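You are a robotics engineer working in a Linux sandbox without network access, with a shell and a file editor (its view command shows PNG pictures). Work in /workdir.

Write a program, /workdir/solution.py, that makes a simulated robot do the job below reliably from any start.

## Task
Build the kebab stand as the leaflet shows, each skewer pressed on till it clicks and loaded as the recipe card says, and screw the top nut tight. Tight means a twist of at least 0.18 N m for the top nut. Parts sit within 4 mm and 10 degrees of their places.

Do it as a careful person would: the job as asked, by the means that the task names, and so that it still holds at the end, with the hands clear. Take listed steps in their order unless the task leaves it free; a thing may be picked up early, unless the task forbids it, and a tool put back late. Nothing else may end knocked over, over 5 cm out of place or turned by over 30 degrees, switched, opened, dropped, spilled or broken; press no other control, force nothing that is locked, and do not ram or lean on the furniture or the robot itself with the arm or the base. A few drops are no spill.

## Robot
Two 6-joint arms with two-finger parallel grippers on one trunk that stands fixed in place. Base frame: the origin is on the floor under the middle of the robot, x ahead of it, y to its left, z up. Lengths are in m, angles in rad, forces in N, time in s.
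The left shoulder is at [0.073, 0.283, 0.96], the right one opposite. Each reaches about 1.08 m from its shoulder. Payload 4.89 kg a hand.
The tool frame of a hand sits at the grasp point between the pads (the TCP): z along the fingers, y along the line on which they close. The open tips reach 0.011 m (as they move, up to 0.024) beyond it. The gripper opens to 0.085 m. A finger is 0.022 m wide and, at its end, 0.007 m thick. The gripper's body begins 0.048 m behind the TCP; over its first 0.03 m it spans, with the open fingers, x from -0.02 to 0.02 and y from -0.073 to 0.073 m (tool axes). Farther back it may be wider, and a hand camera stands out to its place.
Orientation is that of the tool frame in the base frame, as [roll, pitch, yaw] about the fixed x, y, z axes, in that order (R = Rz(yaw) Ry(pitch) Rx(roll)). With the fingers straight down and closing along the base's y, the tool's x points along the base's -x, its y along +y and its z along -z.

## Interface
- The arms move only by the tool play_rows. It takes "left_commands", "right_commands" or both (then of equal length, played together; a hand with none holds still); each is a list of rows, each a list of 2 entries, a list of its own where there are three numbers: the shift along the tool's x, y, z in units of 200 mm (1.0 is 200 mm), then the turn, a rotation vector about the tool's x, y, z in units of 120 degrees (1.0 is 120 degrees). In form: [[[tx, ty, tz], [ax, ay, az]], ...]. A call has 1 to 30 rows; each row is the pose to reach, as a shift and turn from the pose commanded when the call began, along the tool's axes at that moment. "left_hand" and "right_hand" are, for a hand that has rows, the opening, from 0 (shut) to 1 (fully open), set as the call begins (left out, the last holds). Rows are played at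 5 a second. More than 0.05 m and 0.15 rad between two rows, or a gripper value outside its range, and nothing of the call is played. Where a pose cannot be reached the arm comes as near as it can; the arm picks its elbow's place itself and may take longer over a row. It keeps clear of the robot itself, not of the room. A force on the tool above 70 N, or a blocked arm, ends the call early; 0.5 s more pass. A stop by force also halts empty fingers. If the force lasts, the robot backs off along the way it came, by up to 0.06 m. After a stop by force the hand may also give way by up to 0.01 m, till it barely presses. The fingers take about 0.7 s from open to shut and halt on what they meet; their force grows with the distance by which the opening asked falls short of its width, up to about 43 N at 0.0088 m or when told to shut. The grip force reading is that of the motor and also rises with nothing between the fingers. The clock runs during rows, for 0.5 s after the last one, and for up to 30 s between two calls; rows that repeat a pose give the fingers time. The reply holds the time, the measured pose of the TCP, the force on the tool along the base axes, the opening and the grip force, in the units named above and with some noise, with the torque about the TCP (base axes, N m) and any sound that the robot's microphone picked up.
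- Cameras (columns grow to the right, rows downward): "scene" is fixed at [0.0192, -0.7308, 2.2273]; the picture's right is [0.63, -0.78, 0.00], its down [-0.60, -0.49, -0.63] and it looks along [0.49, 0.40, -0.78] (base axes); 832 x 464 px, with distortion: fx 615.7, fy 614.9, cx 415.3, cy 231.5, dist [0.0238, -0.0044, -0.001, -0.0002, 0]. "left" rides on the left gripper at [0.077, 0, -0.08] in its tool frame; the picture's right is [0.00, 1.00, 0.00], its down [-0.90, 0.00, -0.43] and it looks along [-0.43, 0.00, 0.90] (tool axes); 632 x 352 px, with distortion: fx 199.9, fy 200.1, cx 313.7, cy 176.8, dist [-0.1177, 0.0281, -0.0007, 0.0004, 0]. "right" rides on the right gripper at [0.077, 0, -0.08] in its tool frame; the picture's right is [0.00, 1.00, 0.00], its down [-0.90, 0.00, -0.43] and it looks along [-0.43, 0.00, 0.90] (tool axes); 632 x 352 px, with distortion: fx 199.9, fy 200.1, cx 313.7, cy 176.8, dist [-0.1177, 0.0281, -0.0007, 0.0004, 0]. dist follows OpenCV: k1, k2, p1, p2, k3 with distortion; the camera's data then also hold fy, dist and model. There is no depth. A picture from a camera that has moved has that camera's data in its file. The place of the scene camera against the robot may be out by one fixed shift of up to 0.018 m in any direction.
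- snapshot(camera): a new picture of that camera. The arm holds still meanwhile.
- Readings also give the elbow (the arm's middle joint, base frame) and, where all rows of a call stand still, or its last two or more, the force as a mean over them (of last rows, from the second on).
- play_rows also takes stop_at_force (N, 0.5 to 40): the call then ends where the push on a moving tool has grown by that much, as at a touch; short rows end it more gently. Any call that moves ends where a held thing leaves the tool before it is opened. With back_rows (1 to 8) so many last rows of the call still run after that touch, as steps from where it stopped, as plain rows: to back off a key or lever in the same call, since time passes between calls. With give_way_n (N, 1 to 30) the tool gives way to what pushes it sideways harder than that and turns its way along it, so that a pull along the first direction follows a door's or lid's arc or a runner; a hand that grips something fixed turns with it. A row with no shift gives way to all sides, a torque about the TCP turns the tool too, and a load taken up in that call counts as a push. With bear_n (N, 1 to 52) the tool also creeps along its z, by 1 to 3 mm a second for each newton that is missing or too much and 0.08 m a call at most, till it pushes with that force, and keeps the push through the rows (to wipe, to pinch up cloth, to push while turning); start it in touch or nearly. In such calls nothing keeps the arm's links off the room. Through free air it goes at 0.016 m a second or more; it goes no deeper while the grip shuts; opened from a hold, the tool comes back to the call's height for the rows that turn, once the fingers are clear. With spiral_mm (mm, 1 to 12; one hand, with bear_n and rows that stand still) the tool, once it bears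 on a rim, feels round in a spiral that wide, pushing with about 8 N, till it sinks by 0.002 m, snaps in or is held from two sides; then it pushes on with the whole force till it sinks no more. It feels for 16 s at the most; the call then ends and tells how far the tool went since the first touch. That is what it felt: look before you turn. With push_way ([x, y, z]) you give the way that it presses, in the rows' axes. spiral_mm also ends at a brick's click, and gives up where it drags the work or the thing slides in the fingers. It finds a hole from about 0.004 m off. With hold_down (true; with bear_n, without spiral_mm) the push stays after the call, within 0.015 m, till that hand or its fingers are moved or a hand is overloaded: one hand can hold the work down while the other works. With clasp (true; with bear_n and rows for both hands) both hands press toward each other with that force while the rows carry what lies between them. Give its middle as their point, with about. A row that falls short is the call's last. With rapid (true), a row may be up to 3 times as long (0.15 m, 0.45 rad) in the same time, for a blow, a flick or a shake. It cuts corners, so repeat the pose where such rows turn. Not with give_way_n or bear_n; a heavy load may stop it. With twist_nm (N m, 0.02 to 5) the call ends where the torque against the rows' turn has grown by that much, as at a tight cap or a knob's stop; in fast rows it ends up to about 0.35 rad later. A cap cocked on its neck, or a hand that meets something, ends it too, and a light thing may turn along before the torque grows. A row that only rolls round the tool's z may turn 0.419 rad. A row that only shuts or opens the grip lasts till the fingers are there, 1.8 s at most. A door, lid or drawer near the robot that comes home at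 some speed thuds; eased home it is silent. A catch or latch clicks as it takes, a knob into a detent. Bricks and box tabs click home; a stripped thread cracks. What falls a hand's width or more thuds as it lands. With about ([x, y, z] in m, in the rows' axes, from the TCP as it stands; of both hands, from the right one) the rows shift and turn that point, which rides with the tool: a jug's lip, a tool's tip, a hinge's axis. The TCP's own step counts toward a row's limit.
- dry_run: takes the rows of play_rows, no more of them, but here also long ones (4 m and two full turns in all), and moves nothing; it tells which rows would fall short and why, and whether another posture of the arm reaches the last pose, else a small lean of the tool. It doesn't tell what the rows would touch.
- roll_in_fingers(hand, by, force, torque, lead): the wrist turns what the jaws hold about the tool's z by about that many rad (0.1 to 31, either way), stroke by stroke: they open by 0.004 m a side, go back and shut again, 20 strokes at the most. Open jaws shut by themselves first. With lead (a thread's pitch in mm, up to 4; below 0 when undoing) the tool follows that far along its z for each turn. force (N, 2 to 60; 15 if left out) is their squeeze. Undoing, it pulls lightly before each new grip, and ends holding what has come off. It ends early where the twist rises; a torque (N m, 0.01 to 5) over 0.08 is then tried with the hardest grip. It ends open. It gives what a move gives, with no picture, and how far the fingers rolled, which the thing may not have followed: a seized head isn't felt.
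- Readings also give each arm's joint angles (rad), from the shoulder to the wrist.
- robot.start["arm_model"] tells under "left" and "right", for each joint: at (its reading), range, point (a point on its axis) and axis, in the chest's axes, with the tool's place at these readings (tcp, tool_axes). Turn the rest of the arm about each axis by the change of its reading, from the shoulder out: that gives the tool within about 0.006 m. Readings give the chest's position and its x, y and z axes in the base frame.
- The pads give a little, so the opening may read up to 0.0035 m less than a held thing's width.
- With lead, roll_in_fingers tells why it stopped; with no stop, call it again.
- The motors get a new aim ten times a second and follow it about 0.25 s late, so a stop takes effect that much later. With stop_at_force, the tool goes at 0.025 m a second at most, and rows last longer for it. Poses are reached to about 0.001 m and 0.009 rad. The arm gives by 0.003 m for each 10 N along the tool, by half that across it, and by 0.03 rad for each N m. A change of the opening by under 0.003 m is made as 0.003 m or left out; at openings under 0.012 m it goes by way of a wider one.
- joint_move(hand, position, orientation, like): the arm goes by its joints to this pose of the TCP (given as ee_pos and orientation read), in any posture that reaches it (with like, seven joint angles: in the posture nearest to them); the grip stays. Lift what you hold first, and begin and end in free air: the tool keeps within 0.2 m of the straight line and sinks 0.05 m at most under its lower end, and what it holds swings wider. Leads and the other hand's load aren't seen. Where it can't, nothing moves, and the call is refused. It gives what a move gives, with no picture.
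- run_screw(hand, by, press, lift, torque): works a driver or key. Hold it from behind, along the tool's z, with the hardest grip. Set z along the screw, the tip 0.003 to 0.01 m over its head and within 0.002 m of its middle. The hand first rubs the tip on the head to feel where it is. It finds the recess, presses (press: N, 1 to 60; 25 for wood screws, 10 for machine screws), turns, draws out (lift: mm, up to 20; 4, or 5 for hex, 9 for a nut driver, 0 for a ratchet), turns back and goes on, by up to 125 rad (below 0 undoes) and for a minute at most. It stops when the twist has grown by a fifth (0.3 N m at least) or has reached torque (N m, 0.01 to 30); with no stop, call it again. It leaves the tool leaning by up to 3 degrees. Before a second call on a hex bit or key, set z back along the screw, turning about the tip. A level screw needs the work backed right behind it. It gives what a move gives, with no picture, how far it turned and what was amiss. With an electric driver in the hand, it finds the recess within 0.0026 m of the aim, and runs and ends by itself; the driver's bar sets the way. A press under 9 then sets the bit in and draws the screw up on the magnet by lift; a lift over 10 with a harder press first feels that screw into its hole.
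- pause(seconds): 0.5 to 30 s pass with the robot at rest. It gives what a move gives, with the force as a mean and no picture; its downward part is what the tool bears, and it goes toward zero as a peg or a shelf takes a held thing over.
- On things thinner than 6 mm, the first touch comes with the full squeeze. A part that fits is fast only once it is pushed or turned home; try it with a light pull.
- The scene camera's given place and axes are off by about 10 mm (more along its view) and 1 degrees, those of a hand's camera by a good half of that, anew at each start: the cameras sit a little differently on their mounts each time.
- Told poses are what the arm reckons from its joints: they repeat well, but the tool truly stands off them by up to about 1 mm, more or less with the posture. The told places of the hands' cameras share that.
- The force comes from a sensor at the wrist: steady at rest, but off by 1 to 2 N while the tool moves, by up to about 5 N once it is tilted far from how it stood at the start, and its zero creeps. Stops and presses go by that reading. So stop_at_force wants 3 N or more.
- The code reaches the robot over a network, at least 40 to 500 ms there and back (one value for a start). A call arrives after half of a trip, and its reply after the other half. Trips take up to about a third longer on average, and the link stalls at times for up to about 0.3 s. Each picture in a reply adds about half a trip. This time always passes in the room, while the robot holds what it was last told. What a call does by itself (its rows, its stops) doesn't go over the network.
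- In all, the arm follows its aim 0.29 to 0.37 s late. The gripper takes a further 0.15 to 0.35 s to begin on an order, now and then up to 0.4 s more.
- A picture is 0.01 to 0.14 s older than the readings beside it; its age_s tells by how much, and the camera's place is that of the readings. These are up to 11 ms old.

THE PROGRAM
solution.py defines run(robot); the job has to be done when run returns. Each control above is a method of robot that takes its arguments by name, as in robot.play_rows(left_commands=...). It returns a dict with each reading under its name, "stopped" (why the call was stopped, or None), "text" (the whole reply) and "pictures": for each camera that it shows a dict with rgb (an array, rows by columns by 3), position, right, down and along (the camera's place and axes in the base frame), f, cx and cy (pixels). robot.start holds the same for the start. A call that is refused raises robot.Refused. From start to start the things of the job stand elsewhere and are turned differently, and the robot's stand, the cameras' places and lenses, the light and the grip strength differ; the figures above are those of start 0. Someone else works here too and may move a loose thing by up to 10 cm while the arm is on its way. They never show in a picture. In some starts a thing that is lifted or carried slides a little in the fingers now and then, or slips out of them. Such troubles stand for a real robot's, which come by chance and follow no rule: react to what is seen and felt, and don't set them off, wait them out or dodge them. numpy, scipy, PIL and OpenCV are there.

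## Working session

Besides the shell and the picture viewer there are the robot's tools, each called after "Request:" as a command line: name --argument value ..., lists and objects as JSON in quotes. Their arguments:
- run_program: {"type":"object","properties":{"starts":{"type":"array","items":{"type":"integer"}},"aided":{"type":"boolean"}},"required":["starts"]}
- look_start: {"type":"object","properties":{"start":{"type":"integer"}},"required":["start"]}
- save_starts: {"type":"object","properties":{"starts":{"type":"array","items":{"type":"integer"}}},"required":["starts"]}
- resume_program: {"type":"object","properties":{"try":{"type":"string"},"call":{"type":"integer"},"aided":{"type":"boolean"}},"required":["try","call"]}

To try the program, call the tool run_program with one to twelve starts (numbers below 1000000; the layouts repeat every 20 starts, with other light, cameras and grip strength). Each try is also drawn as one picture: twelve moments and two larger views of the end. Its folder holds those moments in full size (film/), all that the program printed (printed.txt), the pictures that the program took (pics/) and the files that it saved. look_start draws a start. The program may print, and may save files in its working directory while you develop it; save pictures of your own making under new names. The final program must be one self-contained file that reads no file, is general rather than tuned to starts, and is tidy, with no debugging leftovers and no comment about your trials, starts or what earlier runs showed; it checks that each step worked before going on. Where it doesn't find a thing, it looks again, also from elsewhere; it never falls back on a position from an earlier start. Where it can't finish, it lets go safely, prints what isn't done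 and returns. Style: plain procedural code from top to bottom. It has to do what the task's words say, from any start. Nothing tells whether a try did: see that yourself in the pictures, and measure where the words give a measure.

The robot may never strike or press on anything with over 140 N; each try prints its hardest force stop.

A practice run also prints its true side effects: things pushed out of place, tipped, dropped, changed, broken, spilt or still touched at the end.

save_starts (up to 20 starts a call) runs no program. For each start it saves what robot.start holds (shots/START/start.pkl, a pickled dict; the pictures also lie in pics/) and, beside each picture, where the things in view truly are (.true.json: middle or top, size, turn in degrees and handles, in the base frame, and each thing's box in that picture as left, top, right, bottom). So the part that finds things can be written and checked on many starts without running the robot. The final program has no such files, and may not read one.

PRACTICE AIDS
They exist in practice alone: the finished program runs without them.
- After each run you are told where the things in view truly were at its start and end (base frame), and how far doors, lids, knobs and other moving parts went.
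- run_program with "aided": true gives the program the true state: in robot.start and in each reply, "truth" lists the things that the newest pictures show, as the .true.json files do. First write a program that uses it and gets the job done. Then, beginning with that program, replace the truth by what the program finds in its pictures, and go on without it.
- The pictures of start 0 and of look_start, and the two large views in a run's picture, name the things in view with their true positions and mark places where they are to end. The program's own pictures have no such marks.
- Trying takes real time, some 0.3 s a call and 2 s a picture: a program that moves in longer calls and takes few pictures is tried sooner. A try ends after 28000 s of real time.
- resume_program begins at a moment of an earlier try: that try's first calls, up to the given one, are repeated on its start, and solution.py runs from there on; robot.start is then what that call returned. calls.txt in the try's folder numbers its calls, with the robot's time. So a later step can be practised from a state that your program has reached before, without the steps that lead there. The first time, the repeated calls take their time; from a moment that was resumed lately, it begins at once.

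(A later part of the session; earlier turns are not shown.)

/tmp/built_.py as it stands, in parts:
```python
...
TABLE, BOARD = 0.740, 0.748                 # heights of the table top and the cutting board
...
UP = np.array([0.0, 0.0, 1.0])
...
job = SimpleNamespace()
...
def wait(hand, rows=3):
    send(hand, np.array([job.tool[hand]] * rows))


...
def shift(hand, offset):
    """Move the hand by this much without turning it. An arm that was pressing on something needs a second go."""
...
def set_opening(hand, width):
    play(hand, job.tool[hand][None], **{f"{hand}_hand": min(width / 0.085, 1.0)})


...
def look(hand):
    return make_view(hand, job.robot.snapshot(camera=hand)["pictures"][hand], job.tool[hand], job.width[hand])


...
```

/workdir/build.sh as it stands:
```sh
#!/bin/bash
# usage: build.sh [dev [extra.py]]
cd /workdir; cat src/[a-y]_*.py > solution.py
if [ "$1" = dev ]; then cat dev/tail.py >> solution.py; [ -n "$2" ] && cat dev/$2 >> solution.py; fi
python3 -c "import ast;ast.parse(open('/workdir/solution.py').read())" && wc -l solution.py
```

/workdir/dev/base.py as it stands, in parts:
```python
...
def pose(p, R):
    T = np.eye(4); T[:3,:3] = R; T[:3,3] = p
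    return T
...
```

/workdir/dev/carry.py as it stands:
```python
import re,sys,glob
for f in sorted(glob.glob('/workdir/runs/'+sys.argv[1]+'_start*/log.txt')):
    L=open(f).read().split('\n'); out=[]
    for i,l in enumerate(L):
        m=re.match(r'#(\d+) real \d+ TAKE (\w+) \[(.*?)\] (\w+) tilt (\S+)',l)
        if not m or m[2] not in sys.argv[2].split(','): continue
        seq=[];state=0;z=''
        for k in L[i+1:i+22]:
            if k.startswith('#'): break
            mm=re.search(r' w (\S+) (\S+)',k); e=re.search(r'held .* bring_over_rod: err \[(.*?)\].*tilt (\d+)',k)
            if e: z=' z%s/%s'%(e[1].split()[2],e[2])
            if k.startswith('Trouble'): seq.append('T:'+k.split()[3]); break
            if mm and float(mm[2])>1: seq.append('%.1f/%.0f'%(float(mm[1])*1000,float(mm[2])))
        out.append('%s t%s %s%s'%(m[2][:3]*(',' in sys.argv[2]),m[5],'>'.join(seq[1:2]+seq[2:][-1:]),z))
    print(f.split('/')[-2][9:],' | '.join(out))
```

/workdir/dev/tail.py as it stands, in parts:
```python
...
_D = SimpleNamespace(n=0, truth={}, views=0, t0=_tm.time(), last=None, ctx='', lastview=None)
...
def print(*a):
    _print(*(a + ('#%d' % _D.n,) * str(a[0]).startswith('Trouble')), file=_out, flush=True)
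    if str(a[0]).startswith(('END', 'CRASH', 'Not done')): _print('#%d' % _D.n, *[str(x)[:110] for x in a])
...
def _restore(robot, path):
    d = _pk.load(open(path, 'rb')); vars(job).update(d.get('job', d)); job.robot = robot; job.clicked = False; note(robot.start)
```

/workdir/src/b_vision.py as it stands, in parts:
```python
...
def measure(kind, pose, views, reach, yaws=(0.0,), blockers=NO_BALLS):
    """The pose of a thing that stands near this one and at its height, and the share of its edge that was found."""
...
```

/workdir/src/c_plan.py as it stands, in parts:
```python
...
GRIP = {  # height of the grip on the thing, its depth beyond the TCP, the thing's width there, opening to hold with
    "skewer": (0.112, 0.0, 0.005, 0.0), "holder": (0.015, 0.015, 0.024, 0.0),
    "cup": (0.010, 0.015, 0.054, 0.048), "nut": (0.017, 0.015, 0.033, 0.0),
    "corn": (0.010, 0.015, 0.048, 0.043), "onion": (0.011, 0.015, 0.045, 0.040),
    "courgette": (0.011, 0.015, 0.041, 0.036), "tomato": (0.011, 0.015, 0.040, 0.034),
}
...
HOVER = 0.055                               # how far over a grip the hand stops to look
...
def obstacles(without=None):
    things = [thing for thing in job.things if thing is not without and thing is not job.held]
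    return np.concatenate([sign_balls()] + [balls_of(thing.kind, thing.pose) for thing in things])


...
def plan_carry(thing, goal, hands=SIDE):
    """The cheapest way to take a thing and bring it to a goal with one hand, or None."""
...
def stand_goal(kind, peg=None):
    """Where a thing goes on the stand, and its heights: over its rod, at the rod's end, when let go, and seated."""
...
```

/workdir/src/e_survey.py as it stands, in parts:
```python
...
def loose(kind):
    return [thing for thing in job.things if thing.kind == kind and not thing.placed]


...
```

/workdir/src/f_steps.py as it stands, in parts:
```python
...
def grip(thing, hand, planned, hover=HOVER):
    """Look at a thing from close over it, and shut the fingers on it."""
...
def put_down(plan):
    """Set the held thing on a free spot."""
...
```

```bash
cd /workdir; cat dev/x1.py; sed -n 423,442p runs/026_start13/calls.txt | cut -c1-160; cat runs/029_start13/log.txt | cut -c1-130 | head -30; python3 dev/carry.py 026 tomato
```

```text
def _run(robot):
    _restore(robot, '/workdir/runs/026_start13/v0424.pk'); _D.all = 1; _D.n = 423
    hand = 'left'; thing = min(loose('tomato'), key=lambda t: np.linalg.norm(t.pose[:3, 3] - job.pose[hand][:3]))
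    thing.pose = measure('tomato', thing.pose, [look(hand)], 0.004, (0.0,), obstacles(thing))[0]
    job.grasp = np.linalg.inv(job.tool[hand]) @ thing.pose; job.held = thing
    yaw, tilt = job.pose[hand][3:]
    shift(hand, HOVER * UP)
    goal = carrying_pose([0.72, 0.04], 0.788, np.radians(-180), np.radians(-32))
    p = job.pose[hand].copy(); print(arm_layout(hand, p[None])[0], job.reply['left_joint angles'])
    wait(hand, 30)
    for k in range(3):
        move(hand, goal); print(job.reply['left_joint angles']); move(hand, p)
def _verdict(robot): return ''
423 935.1 s play_rows
424 935.4 s snapshot
425 937.4 s play_rows
426 940.9 s play_rows
427 942.3 s play_rows
428 943.6 s play_rows
429 944.9 s play_rows
430 947.2 s play_rows
431 950.1 s play_rows
432 951.8 s play_rows
433 953.7 s play_rows
434 959.2 s play_rows
435 964.1 s play_rows
436 969.8 s play_rows
437 971.3 s play_rows
438 971.5 s snapshot
439 973.3 s play_rows
440 976.8 s play_rows
441 978.7 s play_rows
442 980.2 s play_rows
  #424 measure tomato q0.88 moved [-1.7 -3.1  0. ] 0.0 no truth
  #425 t937 l  [0.9864 0.0055 0.8288] F [0.6, 2.2, -1.6] Tz -0.18 w 0.0361 8.3  
[0.0049] [0.33, 1.365, 0.0, 0.37, 2.272, 1.742, -2.866]
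  #426 t944 l  [0.9864 0.0055 0.8288] F [0.6, 2.0, -1.3] Tz -0.18 w 0.0361 8.3  
  #427 t948 l  [0.7151 0.041  0.8194] F [0.7, 2.7, -0.8] Tz -0.19 w 0.0361 8.6  
[0.414, 0.75, 0.0, 1.67, 2.936, 1.78, -2.78]
  #428 t951 l  [0.9858 0.0066 0.8298] F [-0.1, 2.1, -1.0] Tz -0.16 w 0.0361 7.8  
  #429 t955 l  [0.7155 0.0405 0.8188] F [0.5, 2.4, -1.4] Tz -0.19 w 0.0361 8.3  
[0.417, 0.756, 0.0, 1.669, 2.943, 1.791, -2.78]
  #430 t958 l  [0.9864 0.0053 0.8285] F [0.0, 2.6, -1.0] Tz -0.21 w 0.0361 7.8  
  #431 t962 l  [0.7148 0.0414 0.8191] F [0.6, 2.2, -1.5] Tz -0.18 w 0.0361 8.6  
[0.415, 0.752, 0.0, 1.674, 2.946, 1.785, -2.787]
  #432 t965 l  [0.986  0.0066 0.8285] F [0.4, 2.2, -1.4] Tz -0.17 w 0.0361 8.3  
END real 45 
0  t0 36.7/7>36.7/6 z0.4/0 |  t15 36.7/8>36.7/8 z0.4/0 |  t-20 36.7/7>36.7/8 z0.1/0
11  t0 36.9/8>36.9/9 |  t0 36.9/9>36.9/9 z0.4/0 |  t5 36.9/8>36.4/8 |  t0 36.9/8>36.4/7 z-0.4/0 |  t-20 36.9/11>36.4/10 |  t0 36.9/11>36.4/9 z-0./0
12  t-25 36.9/8>36.9/9 |  t-5 37.2/9>36.5/10 z0.4/0 |  t10 36.9/9>36.9/9 z-0.4/1 |  t0 37.2/8>36.9/8 z-0.3/1
13  t0 36.7/8>36.7/9 z-0.2/0 |  t-20 36.7/9>36.7/9 z-0.2/0 |  t-32 36.1/9>35.6/4 |  t10 34.8/4>34.8/4 z0.2/1
14  t0  |  t0 37.2/8>36.8/7 z-0.1/0 |  t0 37.2/7>37.2/6 z0.1/0 |  t-20 36.4/8>36.0/8 z-0.3/0
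15  t-25 37.0/7>37.0/7 z-0./0 |  t5 36.3/6>36.3/6 |  t0 37.0/7>37.0/7 z-0.1/0 |  t-20 37.0/7>37.0/7 |  t15 36.3/7>36.3/7 z0./0
2  t-10 36.8/8>36.8/8 z-0.4/0 |  t15 36.0/6>36.0/6 z-0./0 |  t-32 36.5/8>36.5/7 z0.1/0
3 
5  t-5 37.3/7>37.3/7 z-0.4/0 |  t10 37.3/7>37.3/7 z0.3/0 |  t-5 36.8/7>36.8/6 z-0.8/1
6  t0 37.2/8>37.2/7 z0.1/0 |  t0 37.2/8>T:slipped |  t0 37.2/7>37.2/7 z0.3/0 |  t0 37.2/7>37.2/7 z0.4/0
8  t0 36.4/7>36.4/8 z0.1/0
9  t0 36.4/7>36.4/7 z0./0 |  t0 36.0/7>36.0/8 z0.5/1 |  t-5 36.9/9>36.4/9 z0./0
```

```bash
cd /workdir; for r in runs/01[3-9]* runs/02[1-5]*; do f=$r/log.txt; [ -f $f ] || f=$r/printed.txt; n=$(grep -c "hand=0.4[1-46]\|hand=0.45" $f); echo -n "$r:$n "; done; echo; ls dev; for r in 016 017 018 019; do echo == $r; cut -c1-140 runs/${r}_start10/log.txt | head -24; done
```

```text
runs/013_start0:0 runs/013_start10:0 runs/013_start15:0 runs/013_start4:0 runs/014_start0:14 runs/014_start10:8 runs/014_start15:0 runs/014_start4:9 runs/015_start10:0 runs/016_start10:0 runs/017_start10:0 runs/018_start10:0 runs/019_start10:0 runs/021_start10:0 runs/022_start10:0 runs/023_start10:0 runs/024_start10:0 runs/025_start10:0 
base.py
c1.py
c2.py
c3.py
c4.py
cam.py
card.py
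carry.py
ctx.sh
d1.py
d2.py
d3.py
d4.py
d5.py
d6.py
data.py
e1.py
e2.py
e3.py
e4.py
e5.py
e6.py
e7.py
e8.py
g1.py
g2.py
g3.py
g4.py
gx.py
helpers.py
lib.py
light.py
mock.py
mont.py
n1.py
p1.py
p2.py
p3.py
shp.py
stress.py
tail.py
tops.py
tops2.py
v1.py
v2.py
v3.py
v4.py
v5.py
v6.py
vv.py
x1.py
== 016
0 from 0.054 ask 0.038 off 0.5 dt 2.3 38.0/0.0! 38.0/0.1 38.0/0.1 Fz 0.5
1 from 0.044 ask 0.038 off -0.9 dt 1.4 38.0/0.1 38.0/0.2 38.0/0.0 Fz 0.4
2 from 0.054 ask 0.038 off -1.8 dt 1.6 38.0/0.1 38.0/0.0 38.0/0.0 Fz 0.5
3 from 0.044 ask 0.038 off -1.9 dt 1.5 38.0/0.1 38.0/0.0 38.0/0.1 Fz 0.1
4 from 0.054 ask 0.038 off 1.3 dt 1.6 38.0/0.1 38.0/0.0 38.0/0.2 Fz -0.1
5 from 0.044 ask 0.038 off 1.7 dt 1.6 38.0/0.0 38.0/0.1 38.0/0.0 Fz 0.2
6 from 0.054 ask 0.038 off 0.4 dt 1.4 38.0/0.0 38.0/0.0 38.0/0.1 Fz 0.1
7 from 0.044 ask 0.038 off 0.9 dt 1.6 38.0/0.1 38.0/0.0 38.0/0.0 Fz 0.4
8 from 0.054 ask 0.038 off 0.2 dt 1.5 38.0/0.0 38.0/0.0 38.0/0.0 Fz 0.2
9 from 0.044 ask 0.038 off 1.7 dt 1.5 38.0/0.1 38.0/0.1 38.0/0.1 Fz 0.5
10 from 0.054 ask 0.038 off 1.3 dt 1.6 38.0/0.1 38.0/0.0 38.0/0.0 Fz 0.3
11 from 0.044 ask 0.038 off -2.0 dt 1.4 38.0/0.0 38.0/0.1 38.0/0.0 Fz 0.2
12 from 0.054 ask 0.038 off 1.4 dt 1.5 38.0/0.0 38.0/0.0 38.0/0.1 Fz -0.1
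13 from 0.044 ask 0.038 off -1.9 dt 1.6 38.0/0.0 38.0/0.1 38.0/0.1 Fz 0.2
14 from 0.054 ask 0.038 off 0.9 dt 1.6 38.0/0.1 38.0/0.1 38.0/0.2 Fz 0.1
15 from 0.044 ask 0.038 off -1.3 dt 1.5 38.0/0.1 38.0/0.1 38.0/0.1 Fz 0.1
16 from 0.054 ask 0.038 off 1.5 dt 1.6 38.0/0.0 38.0/0.0 38.0/0.1 Fz 0.1
17 from 0.044 ask 0.038 off 0.2 dt 1.5 38.0/0.0 38.0/0.1 38.0/0.0 Fz 0.2
18 from 0.054 ask 0.038 off -0.8 dt 1.6 38.4/0.1 38.4/0.1 38.4/0.1 Fz 0.2
19 from 0.044 ask 0.038 off -0.3 dt 1.5 38.4/0.1 38.4/0.2 38.4/0.1 Fz 0.0
20 from 0.054 ask 0.037 off -1.9 dt 1.6 37.2/0.0 37.2/0.0 37.2/0.0 Fz 0.5
21 from 0.044 ask 0.037 off -1.5 dt 1.5 37.2/0.1 37.2/0.0 37.2/0.1 Fz 0.2
22 from 0.054 ask 0.037 off 0.7 dt 1.7 37.2/0.0 37.2/0.1 37.2/0.0 Fz 0.1
23 from 0.044 ask 0.037 off 0.6 dt 1.5 37.2/0.0 37.2/0.1 37.2/0.0 Fz 0.0
== 017
air 1.7:37.2/0.2 1.6:54.4/0.0
air 1.5:37.2/0.1 1.6:54.4/0.1
air 1.6:37.2/0.0 1.5:54.4/0.0
air 1.6:37.2/0.1 1.6:54.4/0.2
0 close 2.6:46.8/0.0! 38.0/2.3 Fz 0.5 open 1.6:54.0/0.0
1 close 1.6:38.0/2.3 38.0/3.2 Fz 0.9 open 1.6:54.0/0.0
2 close 1.5:38.0/2.9 38.0/2.9 Fz 1.0 open 1.6:53.6/0.0
3 close 1.5:38.0/2.7 38.0/3.4 Fz 0.9 open 1.6:53.6/0.1
4 close 1.5:38.0/3.1 38.0/3.2 Fz 1.1 open 1.6:53.6/0.1
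5 close 1.5:38.0/2.7 38.0/3.6 Fz 0.4 open 1.6:53.6/0.1
6 close 1.6:38.0/3.4 38.0/2.8 Fz 1.3 open 1.5:53.6/0.0
7 close 1.5:38.0/3.0 38.0/2.9 Fz 0.8 open 1.6:54.8/0.1
8 close 1.5:37.6/3.0 37.6/2.9 Fz 0.9 open 1.6:54.4/0.1
9 close 1.6:37.6/3.4 37.6/3.0 Fz 0.5 open 1.6:54.4/0.1
10 close 1.7:37.2/3.7 37.2/4.3 Fz 1.3 open 1.8:54.0/0.0
11 close 1.6:38.0/2.1 38.0/2.3 Fz 0.7 open 1.6:53.6/0.1
12 close 1.6:37.6/2.8 37.6/2.7 Fz 0.7 open 1.6:54.4/0.0
13 close 1.6:37.6/3.1 37.6/2.7 Fz 0.7 open 1.5:54.4/0.1
14 close 1.8:37.2/4.2 37.2/4.5 Fz 1.0 open 1.6:54.0/0.0
15 close 1.6:37.6/2.5 38.0/2.4 Fz 0.5 open 1.5:53.6/0.0
16 close 1.6:37.6/2.8 37.6/3.2 Fz 0.4 open 1.6:54.4/0.0
17 close 1.7:37.2/4.4 37.2/4.4 Fz 0.3 open 1.8:54.0/0.1
18 close 1.5:37.6/2.3 38.0/2.0 Fz 0.8 open 1.8:53.6/0.1
19 close 1.5:37.6/2.0 37.6/3.3 Fz 0.6 open 1.6:54.4/0.1
== 018
== 019cut: runs/018_start10/log.txt: No such file or directory
cut: runs/019_start10/log.txt: No such file or directory
```

```bash
cd /workdir; for s in 0 10 4; do echo == $s; grep -B1 -A3 "hand=0.4[1-46]\|hand=0.45" runs/014_start$s/log.txt | grep -v "measure\|held\|^--" | sed 's/F \[[^]]*\]//; s/\[[^]]*\]//' | cut -c1-110 | head -34; done; cut -c1-140 runs/017_start10/log.txt | sed -n 25,60p;  cut -c1-140 runs/018_start10/printed.txt | head -20;  cut -c1-140 runs/019_start10/printed.txt | head
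```

```text
== 0
  #52 t146 r stop=4   Tz 0.07 w 0.0551 0.0  
  #53 t147 r hand=0.447   Tz 0.1 w 0.0394 5.2  
  #298 t691 r stop=4   Tz 0.02 w 0.0547 0.0  
  #299 t692 r hand=0.447   Tz 0.02 w 0.0391 4.6  
  #339 t782 l stop=4   Tz 0.02 w 0.0547 0.2  
  #340 t784 l hand=0.447   Tz 0.02 w 0.0394 5.5  
  #391 t914 r stop=4   Tz 0.0 w 0.0547 0.1  
  #392 t916 r hand=0.447   Tz 0.0 w 0.0394 5.3  
  #413 t965 l stop=4   Tz 0.0 w 0.0541 0.0  
  #415 t968 l hand=0.435   Tz 0.0 w 0.0377 2.4  
  #432 t1009 r stop=4   Tz -0.01 w 0.0551 0.1  
  #433 t1010 r hand=0.435   Tz -0.02 w 0.0381 3.4  
  #454 t1056 l stop=4   Tz 0.0 w 0.0544 0.0  
  #455 t1058 l hand=0.447   Tz -0.01 w 0.0394 11.1  
  #472 t1099 r stop=4   Tz 0.0 w 0.0537 0.1  
  #473 t1101 r hand=0.447   Tz -0.01 w 0.0394 5.9  
  #495 t1150 l stop=4   Tz 0.02 w 0.0551 0.0  
  #497 t1153 l hand=0.435   Tz 0.03 w 0.0384 3.2  
  #548 t1281 r stop=4   Tz 0.01 w 0.0541 0.1  
  #549 t1283 r hand=0.435   Tz 0.01 w 0.0381 3.1  
  #592 t1382 l stop=4   Tz -0.07 w 0.0541 0.1  
  #593 t1384 l hand=0.435   Tz -0.07 w 0.0381 3.6  
  #643 t1509 r stop=4   Tz 0.0 w 0.0544 0.0  
  #644 t1510 r hand=0.435   Tz 0.01 w 0.0384 2.9  
#716 real 1660 TAKE holder  right tilt 0 yaw 140 -> 124 stand rel 0.860 cost 1.5
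  #720 t1679 r hand=0.447   Tz -0.01 w 0.0381 0.1  
  #723 t1685 r stop=4   Tz 0.0 w 0.0381 0.1  
  #724 t1687 r hand=0.0   Tz 0.0 w 0.0241 42.4  
  #734 t1704 r stop=4   Tz 0.0 w 0.0241 43.2 STOP  the force on the tool changed by as m 
  #735 t1706 r hand=0.447   Tz 0.0 w 0.0381 0.1  
#737 real 1717 FIT_ON ('cup',)
#737 real 1717 TAKE cup  right tilt 0 yaw 120 -> 120 stand rel 0.878 cost 0.1
== 10
  #181 t391 l stop=4   Tz 0.0 w 0.0552 0.1  
  #183 t394 l hand=0.447   Tz -0.01 w 0.0392 13.1  
Trouble: the courgette slipped out of the left hand.
  #234 t529 l stop=4   Tz -0.01 w 0.0552 0.0  
  #235 t530 l hand=0.447   Tz -0.01 w 0.04 4.8  
  #275 t612 l stop=4   Tz -0.01 w 0.0548 0.1  
  #277 t614 l hand=0.447   Tz -0.01 w 0.0396 5.0  
  #297 t659 l stop=4   Tz 0.0 w 0.0552 0.1  
Trouble: the thing slipped out of the left hand.
#298 real 637 BACK_OFF 
  #299 t662 l hand=0.678   Tz -0.01 w 0.0576 0.1  
  #345 t791 l stop=4   Tz -0.02 w 0.0544 0.0  
  #346 t792 l hand=0.435   Tz -0.01 w 0.032 16.0  
Trouble: the fingers have not got the tomato.
#346 real 760 BACK_OFF 
  #347 t794 l hand=0.541   Tz 0.0 w 0.046 0.0  
  #395 t927 l stop=4   Tz 0.0 w 0.054 0.0  
  #396 t929 l hand=0.435   Tz -0.01 w 0.0368 0.1  
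Trouble: the fingers have not got the tomato.
#396 real 883 BACK_OFF 
  #397 t930 l hand=0.598   Tz 0.0 w 0.0508 0.0  
  #445 t1063 l stop=4   Tz -0.01 w 0.054 0.1  
  #446 t1065 l hand=0.435   Tz -0.01 w 0.0368 0.0  
Trouble: the fingers have not got the tomato.
#446 real 1009 BACK_OFF 
  #447 t1066 l hand=0.598   Tz -0.02 w 0.0508 0.1  
  #493 t1194 l stop=4   Tz -0.01 w 0.054 0.0  
  #494 t1196 l hand=0.435   Tz 0.01 w 0.0368 0.1  
Trouble: the fingers have not got the tomato.
giving up
#494 real 1128 BACK_OFF 
== 4
  #349 t763 l stop=4   Tz 0.0 w 0.0551 0.0  
  #350 t764 l hand=0.447   Tz 0.0 w 0.04 4.8  
  #394 t854 l stop=4   Tz 0.01 w 0.0551 0.0  
  #395 t856 l hand=0.447   Tz 0.01 w 0.04 4.0  
  #416 t896 l stop=4   Tz 0.0 w 0.0551 0.1  
  #418 t899 l hand=0.435   Tz 0.0 w 0.0385 3.1  
  #439 t938 l stop=4   Tz 0.0 w 0.054 0.1  
  #440 t939 l hand=0.447   Tz -0.01 w 0.04 4.5  
  #460 t984 l stop=4   Tz 0.0 w 0.0551 0.0  
  #461 t985 l hand=0.435   Tz -0.01 w 0.0385 3.2  
  #504 t1064 l stop=4   Tz 0.0 w 0.054 0.2  
  #505 t1065 l hand=0.435   Tz -0.01 w 0.0385 4.0  
#564 real 1169 TAKE holder  right tilt 0 yaw 140 -> 144 stand rel 0.860 cost 1.7
  #569 t1189 r hand=0.447   Tz 0.01 w 0.0382 0.1  
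  #572 t1194 r stop=4   Tz 0.02 w 0.0382 0.1  
  #573 t1195 r hand=0.0   Tz 0.03 w 0.0241 37.0  
#620 real 1275 TAKE holder  right tilt 0 yaw 140 -> 142 stand rel 0.860 cost 1.8
  #625 t1318 r hand=0.447   Tz 0.0 w 0.0385 0.2  
  #628 t1323 r stop=4   Tz 0.01 w 0.0385 0.0  
  #629 t1324 r hand=0.0   Tz 0.0 w 0.0241 36.8  
  #641 t1344 r stop=4   Tz 0.0 w 0.0241 36.7 STOP  the force on the tool changed by as m 
  #642 t1345 r hand=0.447   Tz 0.0 w 0.0382 0.1  
#644 real 1340 FIT_ON ('cup',)
#644 real 1341 TAKE cup  right tilt 0 yaw 140 -> 140 stand rel 0.878 cost 0.4
20 close 1.7:37.2/4.3 37.2/4.9 Fz 0.8 open 1.6:54.0/0.1
21 close 1.6:38.0/1.9 38.0/2.3 Fz 0.7 open 1.6:53.6/0.0
22 close 1.6:37.6/2.5 37.6/3.3 Fz 0.3 open 1.5:54.4/0.0
23 close 1.9:37.2/4.3 37.2/4.0 Fz 0.9 open 1.5:54.0/0.1
24 close 1.6:38.0/1.9 38.0/2.4 Fz 0.5 open 1.6:53.6/0.0
25 close 1.6:37.6/2.6 37.6/2.5 Fz 0.6 open 1.8:54.4/0.0
26 close 1.7:37.2/3.6 37.2/4.2 Fz 0.5 open 1.6:54.0/0.1
27 close 1.6:38.0/2.2 38.0/2.1 Fz 0.9 open 1.6:53.6/0.1
28 close 1.6:37.6/2.4 37.6/2.8 Fz 0.6 open 1.6:54.4/0.0
29 close 1.7:37.2/3.4 37.2/3.7 Fz 0.6 open 1.6:54.0/0.0
30 close 2.0:38.0/2.7 38.0/2.4 Fz 0.5 open 1.5:53.6/0.1
31 close 1.6:37.6/2.9 37.6/2.7 Fz 0.8 open 1.6:54.4/0.1
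32 close 1.8:37.2/4.0 37.2/4.0 Fz 0.5 open 1.5:54.0/0.1
33 close 1.8:38.0/2.9 38.0/2.4 Fz 0.5 open 1.5:53.6/0.0
34 close 1.5:37.6/2.2 37.6/2.7 Fz 0.5 open 1.5:54.4/0.0
35 close 1.8:37.2/4.3 37.2/3.7 Fz 0.6 open 1.6:54.0/0.0
36 close 1.8:38.0/2.0 38.0/2.4 Fz 0.5 open 1.5:53.6/0.0
37 close 1.6:37.6/2.5 37.6/2.9 Fz 0.5 open 1.5:54.4/0.0
38 close 1.5:37.2/4.2 37.2/4.5 Fz 0.4 open 1.5:54.0/0.0
39 close 1.6:38.0/2.2 38.0/2.0 Fz 0.5 open 1.5:53.6/0.0
order t669.1 46.8/0.4!
after t674.3 36.8/0.0
order t685.5 38.0/3.7
after t690.7 38.0/3.1
order t702.2 36.8/0.0
after t707.5 36.8/0.1
order t718.7 38.0/3.7
after t723.8 38.0/3.2
ask 0.0462 1.6s 46.4/0.0 46.4/0.2 46.4/0.0 Fz 0.9
ask 0.0431 1.8s 43.2/0.1 43.2/0.1 43.2/0.0 Fz 1.0
ask 0.04 1.7s 40.4/0.0 40.4/0.1 40.4/0.2 Fz 1.0
ask 0.0369 1.8s 37.6/4.2 37.6/3.9 37.6/4.6 Fz 1.5
ask 0.054 1.5s 54.4/0.1 54.4/0.0 54.4/0.0 Fz 1.0
ask 0.037 1.8s 37.6/4.5 37.6/4.4 37.6/4.3 Fz 1.4
ask 0.054 2.0s 54.4/0.0 54.4/0.1 54.4/0.1 Fz 1.0
ask 0.037 1.8s 37.6/4.3 37.6/4.6 37.6/4.7 Fz 1.4
ask 0.0339 1.5s 36.0/8.6 36.0/8.6 36.0/9.0 Fz 4.1
ask 0.054 1.6s 53.6/0.1 53.6/0.1 53.6/0.0 Fz 0.8
```

```bash
cd /workdir; cat > dev/x1.py <<'E'
def _run(robot):
    _restore(robot, '/workdir/runs/026_start13/v0424.pk'); _D.all = 1; _D.n = 423
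    hand = 'left'; thing = min(loose('tomato'), key=lambda t: np.linalg.norm(t.pose[:3, 3] - job.pose[hand][:3]))
    thing.pose = measure('tomato', thing.pose, [look(hand)], 0.004, (0.0,), obstacles(thing))[0]
    job.grasp = np.linalg.inv(job.tool[hand]) @ thing.pose; job.held = thing
    shift(hand, HOVER * UP)
    put_down(SimpleNamespace(hand=hand, yaw=np.radians(-180), tilt=np.radians(-32), goal=SimpleNamespace(place=np.array([0.72, 0.04]), seat=BOARD)))
def _verdict(robot): return ''
E
./build.sh dev x1.py
```

```text
1613 solution.py
```

Request:
resume_program --try "026_start13" --call 423

```text
start 13: the program ran to its end; ended at 953 s after 10 calls; force stops 0; side effects: none; picture: runs/032_start13/film.png
truly, at the start (base frame, m): kebab stand middle [0.872, -0.156, 0.826], turned 177.0 degrees; corn wheel middle [0.698, 0.113, 0.761], turned -18.0 degrees; onion round middle [0.683, -0.045, 0.748], turned 6.0 degrees; courgette round middle [0.691, -0.197, 0.749], turned -139.0 degrees; tomato chunk middle [0.995, 0.006, 0.756], turned 5.0 degrees; courgette round middle [0.972, 0.251, 0.757], turned -171.0 degrees; tomato chunk middle [0.704, 0.33, 0.751], turned 29.0 degrees; corn wheel middle [0.899, 0.354, 0.753], turned 112.0 degrees; onion round middle [0.798, 0.141, 0.756], turned 4.0 degrees; onion round middle [0.818, 0.235, 0.756], turned 65.0 degrees; courgette round middle [0.904, 0.243, 0.757], turned -120.0 degrees; tomato chunk middle [0.804, 0.054, 0.759], turned 42.0 degrees; corn wheel middle [0.697, 0.227, 0.761], turned 177.0 degrees; three-armed holder middle [0.982, -0.363, 0.749], turned 93.0 degrees; butter cup middle [0.847, -0.466, 0.751], turned 11.0 degrees; upright skewer middle [0.756, -0.384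, 0.811], turned -91.0 degrees
truly, at the end (base frame, m): kebab stand middle [0.872, -0.156, 0.826], turned 177.0 degrees; corn wheel middle [0.947, -0.134, 0.781], turned -17.0 degrees; onion round middle [0.898, -0.21, 0.777], turned 4.0 degrees; courgette round middle [0.858, -0.129, 0.778], turned -140.0 degrees; tomato chunk middle [0.722, 0.042, 0.759], turned 5.0 degrees; courgette round middle [0.947, -0.134, 0.821], turned -169.0 degrees; tomato chunk middle [0.898, -0.21, 0.815], turned 71.0 degrees; corn wheel middle [0.899, 0.354, 0.753], turned 112.0 degrees; onion round middle [0.948, -0.135, 0.803], turned 6.0 degrees; onion round middle [0.818, 0.235, 0.756], turned 65.0 degrees; courgette round middle [0.899, -0.209, 0.795], turned -122.0 degrees; tomato chunk middle [0.857, -0.13, 0.798], turned 43.0 degrees; corn wheel middle [0.857, -0.129, 0.822], turned 171.0 degrees; three-armed holder middle [0.982, -0.363, 0.749], turned 93.0 degrees; butter cup middle [0.847, -0.466, 0.751], turned 11.0 degrees; upright skewer middle [0.858, -0.129, 0.816], turned -90.0 degrees
#433 END real 26
```

```bash
cd /workdir; cat > dev/x1.py <<'E'
def close_on(hand, kind):
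    for w in STEPS: set_opening(hand, w); wait(hand)
STEPS = (0.041, 0.038, 0.034)
def _run(robot):
    _restore(robot, '/workdir/runs/026_start13/v0424.pk'); _D.all = 1; _D.n = 423
    hand = 'left'; thing = min(loose('tomato'), key=lambda t: np.linalg.norm(t.pose[:3, 3] - job.pose[hand][:3]))
    thing.pose = measure('tomato', thing.pose, [look(hand)], 0.004, (0.0,), obstacles(thing))[0]
    job.grasp = np.linalg.inv(job.tool[hand]) @ thing.pose; job.held = thing
    shift(hand, HOVER * UP)
    put_down(SimpleNamespace(hand=hand, yaw=np.radians(-180), tilt=np.radians(-32), goal=SimpleNamespace(place=np.array([0.72, 0.04]), seat=BOARD)))
    plan = plan_carry(thing, stand_goal('tomato', 0))
    grip(thing, plan.hand, plan.grip)
    set_opening(plan.hand, 0.06)
def _verdict(robot): return ''
E
./build.sh dev x1.py
```

```text
1619 solution.py
```

Request:
resume_program --try "026_start13" --call 423

```text
start 13: the program ran to its end; ended at 985 s after 23 calls; force stops 0; side effects: none; picture: runs/033_start13/film.png
truly, at the start (base frame, m): kebab stand middle [0.872, -0.156, 0.826], turned 177.0 degrees; corn wheel middle [0.698, 0.113, 0.761], turned -18.0 degrees; onion round middle [0.683, -0.045, 0.748], turned 6.0 degrees; courgette round middle [0.691, -0.197, 0.749], turned -139.0 degrees; tomato chunk middle [0.995, 0.006, 0.756], turned 5.0 degrees; courgette round middle [0.972, 0.251, 0.757], turned -171.0 degrees; tomato chunk middle [0.704, 0.33, 0.751], turned 29.0 degrees; corn wheel middle [0.899, 0.354, 0.753], turned 112.0 degrees; onion round middle [0.798, 0.141, 0.756], turned 4.0 degrees; onion round middle [0.818, 0.235, 0.756], turned 65.0 degrees; courgette round middle [0.904, 0.243, 0.757], turned -120.0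 degrees; tomato chunk middle [0.804, 0.054, 0.759], turned 42.0 degrees; corn wheel middle [0.697, 0.227, 0.761], turned 177.0 degrees; three-armed holder middle [0.982, -0.363, 0.749], turned 93.0 degrees; butter cup middle [0.847, -0.466, 0.751], turned 11.0 degrees; upright skewer middle [0.756, -0.384, 0.811], turned -91.0 degrees
truly, at the end (base frame, m): kebab stand middle [0.872, -0.156, 0.826], turned 177.0 degrees; corn wheel middle [0.947, -0.134, 0.781], turned -17.0 degrees; onion round middle [0.898, -0.21, 0.777], turned 4.0 degrees; courgette round middle [0.858, -0.129, 0.778], turned -140.0 degrees; tomato chunk middle [0.722, 0.043, 0.759], turned 5.0 degrees; courgette round middle [0.947, -0.134, 0.821], turned -169.0 degrees; tomato chunk middle [0.898, -0.21, 0.815], turned 71.0 degrees; corn wheel middle [0.899, 0.354, 0.753], turned 112.0 degrees; onion round middle [0.948, -0.135, 0.803], turned 6.0 degrees; onion round middle [0.818, 0.235, 0.756], turned 65.0 degrees; courgette round middle [0.899, -0.209, 0.795], turned -122.0 degrees; tomato chunk middle [0.857, -0.13, 0.798], turned 43.0 degrees; corn wheel middle [0.857, -0.129, 0.822], turned 171.0 degrees; three-armed holder middle [0.982, -0.363, 0.749], turned 93.0 degrees; butter cup middle [0.847, -0.466, 0.751], turned 11.0 degrees; upright skewer middle [0.858, -0.129, 0.816], turned -90.0 degrees
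#446 END real 50
```

```bash
cd /workdir; cut -c1-130 runs/033_start13/log.txt
```

```text
  #424 measure tomato q0.88 moved [-1.7 -3.1  0. ] 0.0 no truth
  #425 t937 l  [0.9867 0.0054 0.8287] F [0.2, 2.3, -1.4] Tz -0.19 w 0.0361 8.3  
  #426 t941 l  [0.7148 0.0412 0.8188] F [0.7, 2.3, -0.9] Tz -0.19 w 0.0361 8.5  
  #427 t942 l  [0.7149 0.0413 0.8187] F [0.5, 2.4, -1.0] Tz -0.2 w 0.0361 8.0  
  #428 t945 l stop=4 [0.7151 0.0412 0.7935] F [0.8, 2.3, -1.0] Tz -0.16 w 0.0361 8.7  
  #429 t948 l stop=3 [0.7141 0.0414 0.7821] F [0.4, 2.4, -0.3] Tz -0.17 w 0.0361 8.4 STOP  the force on the tool changed by as m 
  #430 t949 l hand=0.635 [0.7141 0.0413 0.7821] F [0.7, 2.5, -1.2] Tz -0.18 w 0.0543 0.1  
  #431 t951 l  [0.7153 0.0419 0.8379] F [0.3, 2.4, -1.2] Tz -0.18 w 0.0543 0.0  
  #432 t956 l  [0.6077 0.271  0.9438] F [0.7, 1.0, -1.6] Tz 0.02 w 0.0543 0.2  
  #433 t961 l  [0.5009 0.501  1.0496] F [0.4, 0.7, -1.5] Tz -0.03 w 0.0543 0.2  
  #434 t967 r  [0.7202 0.0394 0.8295] F [-0.2, 0.7, -0.4] Tz 0.01 w 0.0625 0.1  
  #435 t968 r hand=0.635 [0.7203 0.0393 0.8296] F [0.0, 0.5, -0.5] Tz 0.01 w 0.0543 0.1  
  #436 measure tomato q0.84 moved [-0.4  3.1  0. ] 0.0 no truth
  #437 t971 r  [0.719  0.0429 0.825 ] F [-0.7, 0.9, 0.0] Tz 0.01 w 0.0543 0.1  
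  #438 t974 r stop=4 [0.719  0.0427 0.7755] F [0.0, 1.0, 0.3] Tz 0.01 w 0.0543 0.1  
  #439 t976 r hand=0.482 [0.719  0.0427 0.7755] F [-0.4, 1.1, 0.1] Tz 0.0 w 0.0416 0.0  
  #440 t977 r  [0.719  0.0427 0.7755] F [-0.1, 1.2, 0.2] Tz 0.0 w 0.0416 0.0  
  #441 t979 r hand=0.447 [0.719  0.0427 0.7755] F [-0.2, 1.0, 0.2] Tz 0.01 w 0.0385 0.0  
  #442 t980 r  [0.719  0.0427 0.7755] F [0.0, 1.0, 0.3] Tz 0.01 w 0.0385 0.0  
  #443 t982 r hand=0.4 [0.719  0.0428 0.7759] F [0.1, 1.5, 1.3] Tz 0.0 w 0.0356 6.0  
  #444 t983 r  [0.719  0.0428 0.7759] F [0.1, 1.2, 1.4] Tz 0.0 w 0.0356 5.7  
  #445 measure tomato q0.85 moved [ 1.  -0.1  0. ] 0.0 no truth
  #446 t985 r hand=0.706 [0.719  0.0428 0.7758] F [0.0, 1.0, 0.1] Tz 0.0 w 0.0605 0.2  
END real 50 
```

```bash
cd /workdir; for r in runs/013* runs/014* runs/020* runs/026*; do [ -f $r/log.txt ] && python3 - $r <<'E'
import sys,re
L=open(sys.argv[1]+'/log.txt').read().split('\n'); take=None
for i,l in enumerate(L):
    if ' TAKE ' in l: take=l; ti=i
    if l.startswith('Trouble') and re.search('slip|slid|shifted',l):
        prev=[k for k in L[ti:i] if re.search(r' w \S+',k)]
        pos=lambda k: re.search(r'\[(.*?)\]',k)[1]
        cl=[k for k in prev if 'hand=' in k][1:2]
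        st=[k for k in prev if 'STOP' in k][-1:]
        print(sys.argv[1][5:], l[13:45], '| grip', cl and (cl[0].split()[0],pos(cl[0])), '| stop', st and (st[0].split()[0],pos(st[0]),re.search(r' w (\S+ \S+)',st[0])[1]))
E
done
```

```text
014_start0 courgette slipped out of the lef | grip ('#340', '0.9819 0.3703 0.7779') | stop ('#344', ' 0.8085 -0.0807  0.9043', '0.0381 0.1')
014_start0 tomato slipped out of the left h | grip ('#497', '1.0106 0.2451 0.7774') | stop ('#501', ' 0.8249 -0.0937  0.8996', '0.0371 0.0')
014_start0 tomato slipped out of the left h | grip ('#593', '0.9891 0.1224 0.7782') | stop ('#597', ' 0.7208 -0.2152  0.9131', '0.0371 0.1')
014_start10 courgette slipped out of the lef | grip ('#183', '0.8669 0.3458 0.7766') | stop ('#185', '0.8666 0.3457 0.7947', '0.0396 3.4')
014_start10 thing slipped out of the left ha | grip ('#298', '0.8828 0.4957 0.7685') | stop ('#298', '0.8828 0.4957 0.7685', '0.0436 1.5')
014_start4 corn slipped out of the left han | grip ('#148', '0.706  0.4909 0.7678') | stop ('#150', '0.7055 0.4906 0.8231', '0.0454 0.2')
014_start4 corn slipped out of the left han | grip ('#202', '0.705  0.4909 0.7677') | stop ('#204', '0.7048 0.4905 0.8231', '0.0454 0.0')
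014_start4 corn slipped out of the left han | grip ('#254', '0.7064 0.4903 0.7682') | stop ('#256', '0.7059 0.4902 0.8231', '0.0454 0.0')
014_start4 holder slipped out of the right  | grip ('#573', ' 0.8086 -0.2064  0.7701') | stop ('#577', ' 0.7661 -0.1591  0.8918', '0.0 28.7')
020_start10 corn slipped out of the right ha | grip ('#469', '0.634  0.0293 0.765 ') | stop ('#477', '0.6963 0.0194 0.9152', '0.0432 0.0')
020_start4 onion slipped out of the left ha | grip ('#231', '0.7824 0.5768 0.7662') | stop ('#239', '0.7756 0.4913 0.838 ', '0.0403 0.2')
020_start4 onion slipped out of the left ha | grip ('#542', '0.5734 0.2138 0.7743') | stop ('#550', '0.6695 0.0885 0.9156', '0.0396 0.1')
020_start9 tomato slipped out of the right  | grip ('#424', ' 0.8876 -0.0186  0.7663') | stop ('#438', ' 0.7903 -0.1218  0.8762', '0.0268 0.0')
026_start0 onion slipped out of the left ha | grip ('#180', '0.8451 0.3398 0.7753') | stop ('#184', '0.8711 0.1496 0.9087', '0.0405 0.0')
026_start0 cup slipped out of the right han | grip ('#586', ' 0.9429 -0.4527  0.7656') | stop ('#590', ' 0.8957 -0.271   0.8914', '0.0479 0.0')
026_start11 onion slipped out of the right h | grip ('#160', '0.7706 0.1273 0.7744') | stop ('#164', ' 0.7695 -0.0617  0.887 ', '0.0395 0.0')
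026_start11 courgette slipped out of the rig | grip ('#236', ' 0.6586 -0.053   0.7665') | stop ('#239', ' 0.6588 -0.0532  0.8211', '0.0356 0.0')
026_start11 holder slipped out of the right  | grip ('#618', ' 0.8168 -0.4098  0.7697') | stop ('#621', ' 0.8167 -0.41    0.8251', '0.0 32.7')
026_start12 skewer has slid down in the fing | grip ('#72', ' 0.645  -0.3036  0.8568') | stop ('#77', ' 0.6446 -0.3036  0.8935', '0.004 28.9')
026_start12 skewer has slid down in the fing | grip ('#157', ' 0.6458 -0.2533  0.8572') | stop ('#162', ' 0.6458 -0.2536  0.8793', '0.0047 30.2')
026_start13 skewer has slid down in the fing | grip ('#83', ' 0.7557 -0.4333  0.8567') | stop ('#88', ' 0.7557 -0.4331  0.8928', '0.004 29.9')
026_start13 cup slipped out of the right han | grip ('#676', ' 0.8495 -0.4654  0.7653') | stop ('#680', ' 0.8736 -0.267   0.9377', '0.0484 0.1')
026_start6 tomato slipped out of the left h | grip ('#287', '0.8791 0.3551 0.7666') | stop ('#291', '0.8225 0.1242 0.8826', '0.0336 0.0')
```

```bash
cd /workdir; python3 - <<'E'
p='src/f_steps.py'; s=open(p).read()
s=s.replace('''def close_on(hand, kind):
    set_opening(hand, GRIP[kind][3])
''','''def close_on(hand, kind):
    if kind == "tomato":
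        set_opening(hand, GRIP[kind][2])        # it is soft, so the fingers must not strike it at speed
    set_opening(hand, GRIP[kind][3])
''')
open(p,'w').write(s)
E
./build.sh dev; OMP_NUM_THREADS=1 timeout 560 python3 dev/mock.py 4 2>&1 | tail -3 | cut -c1-200
```

```text
1607 solution.py
#478 real 49 BACK_OFF 
END real 49 
#479 END real 49 
```

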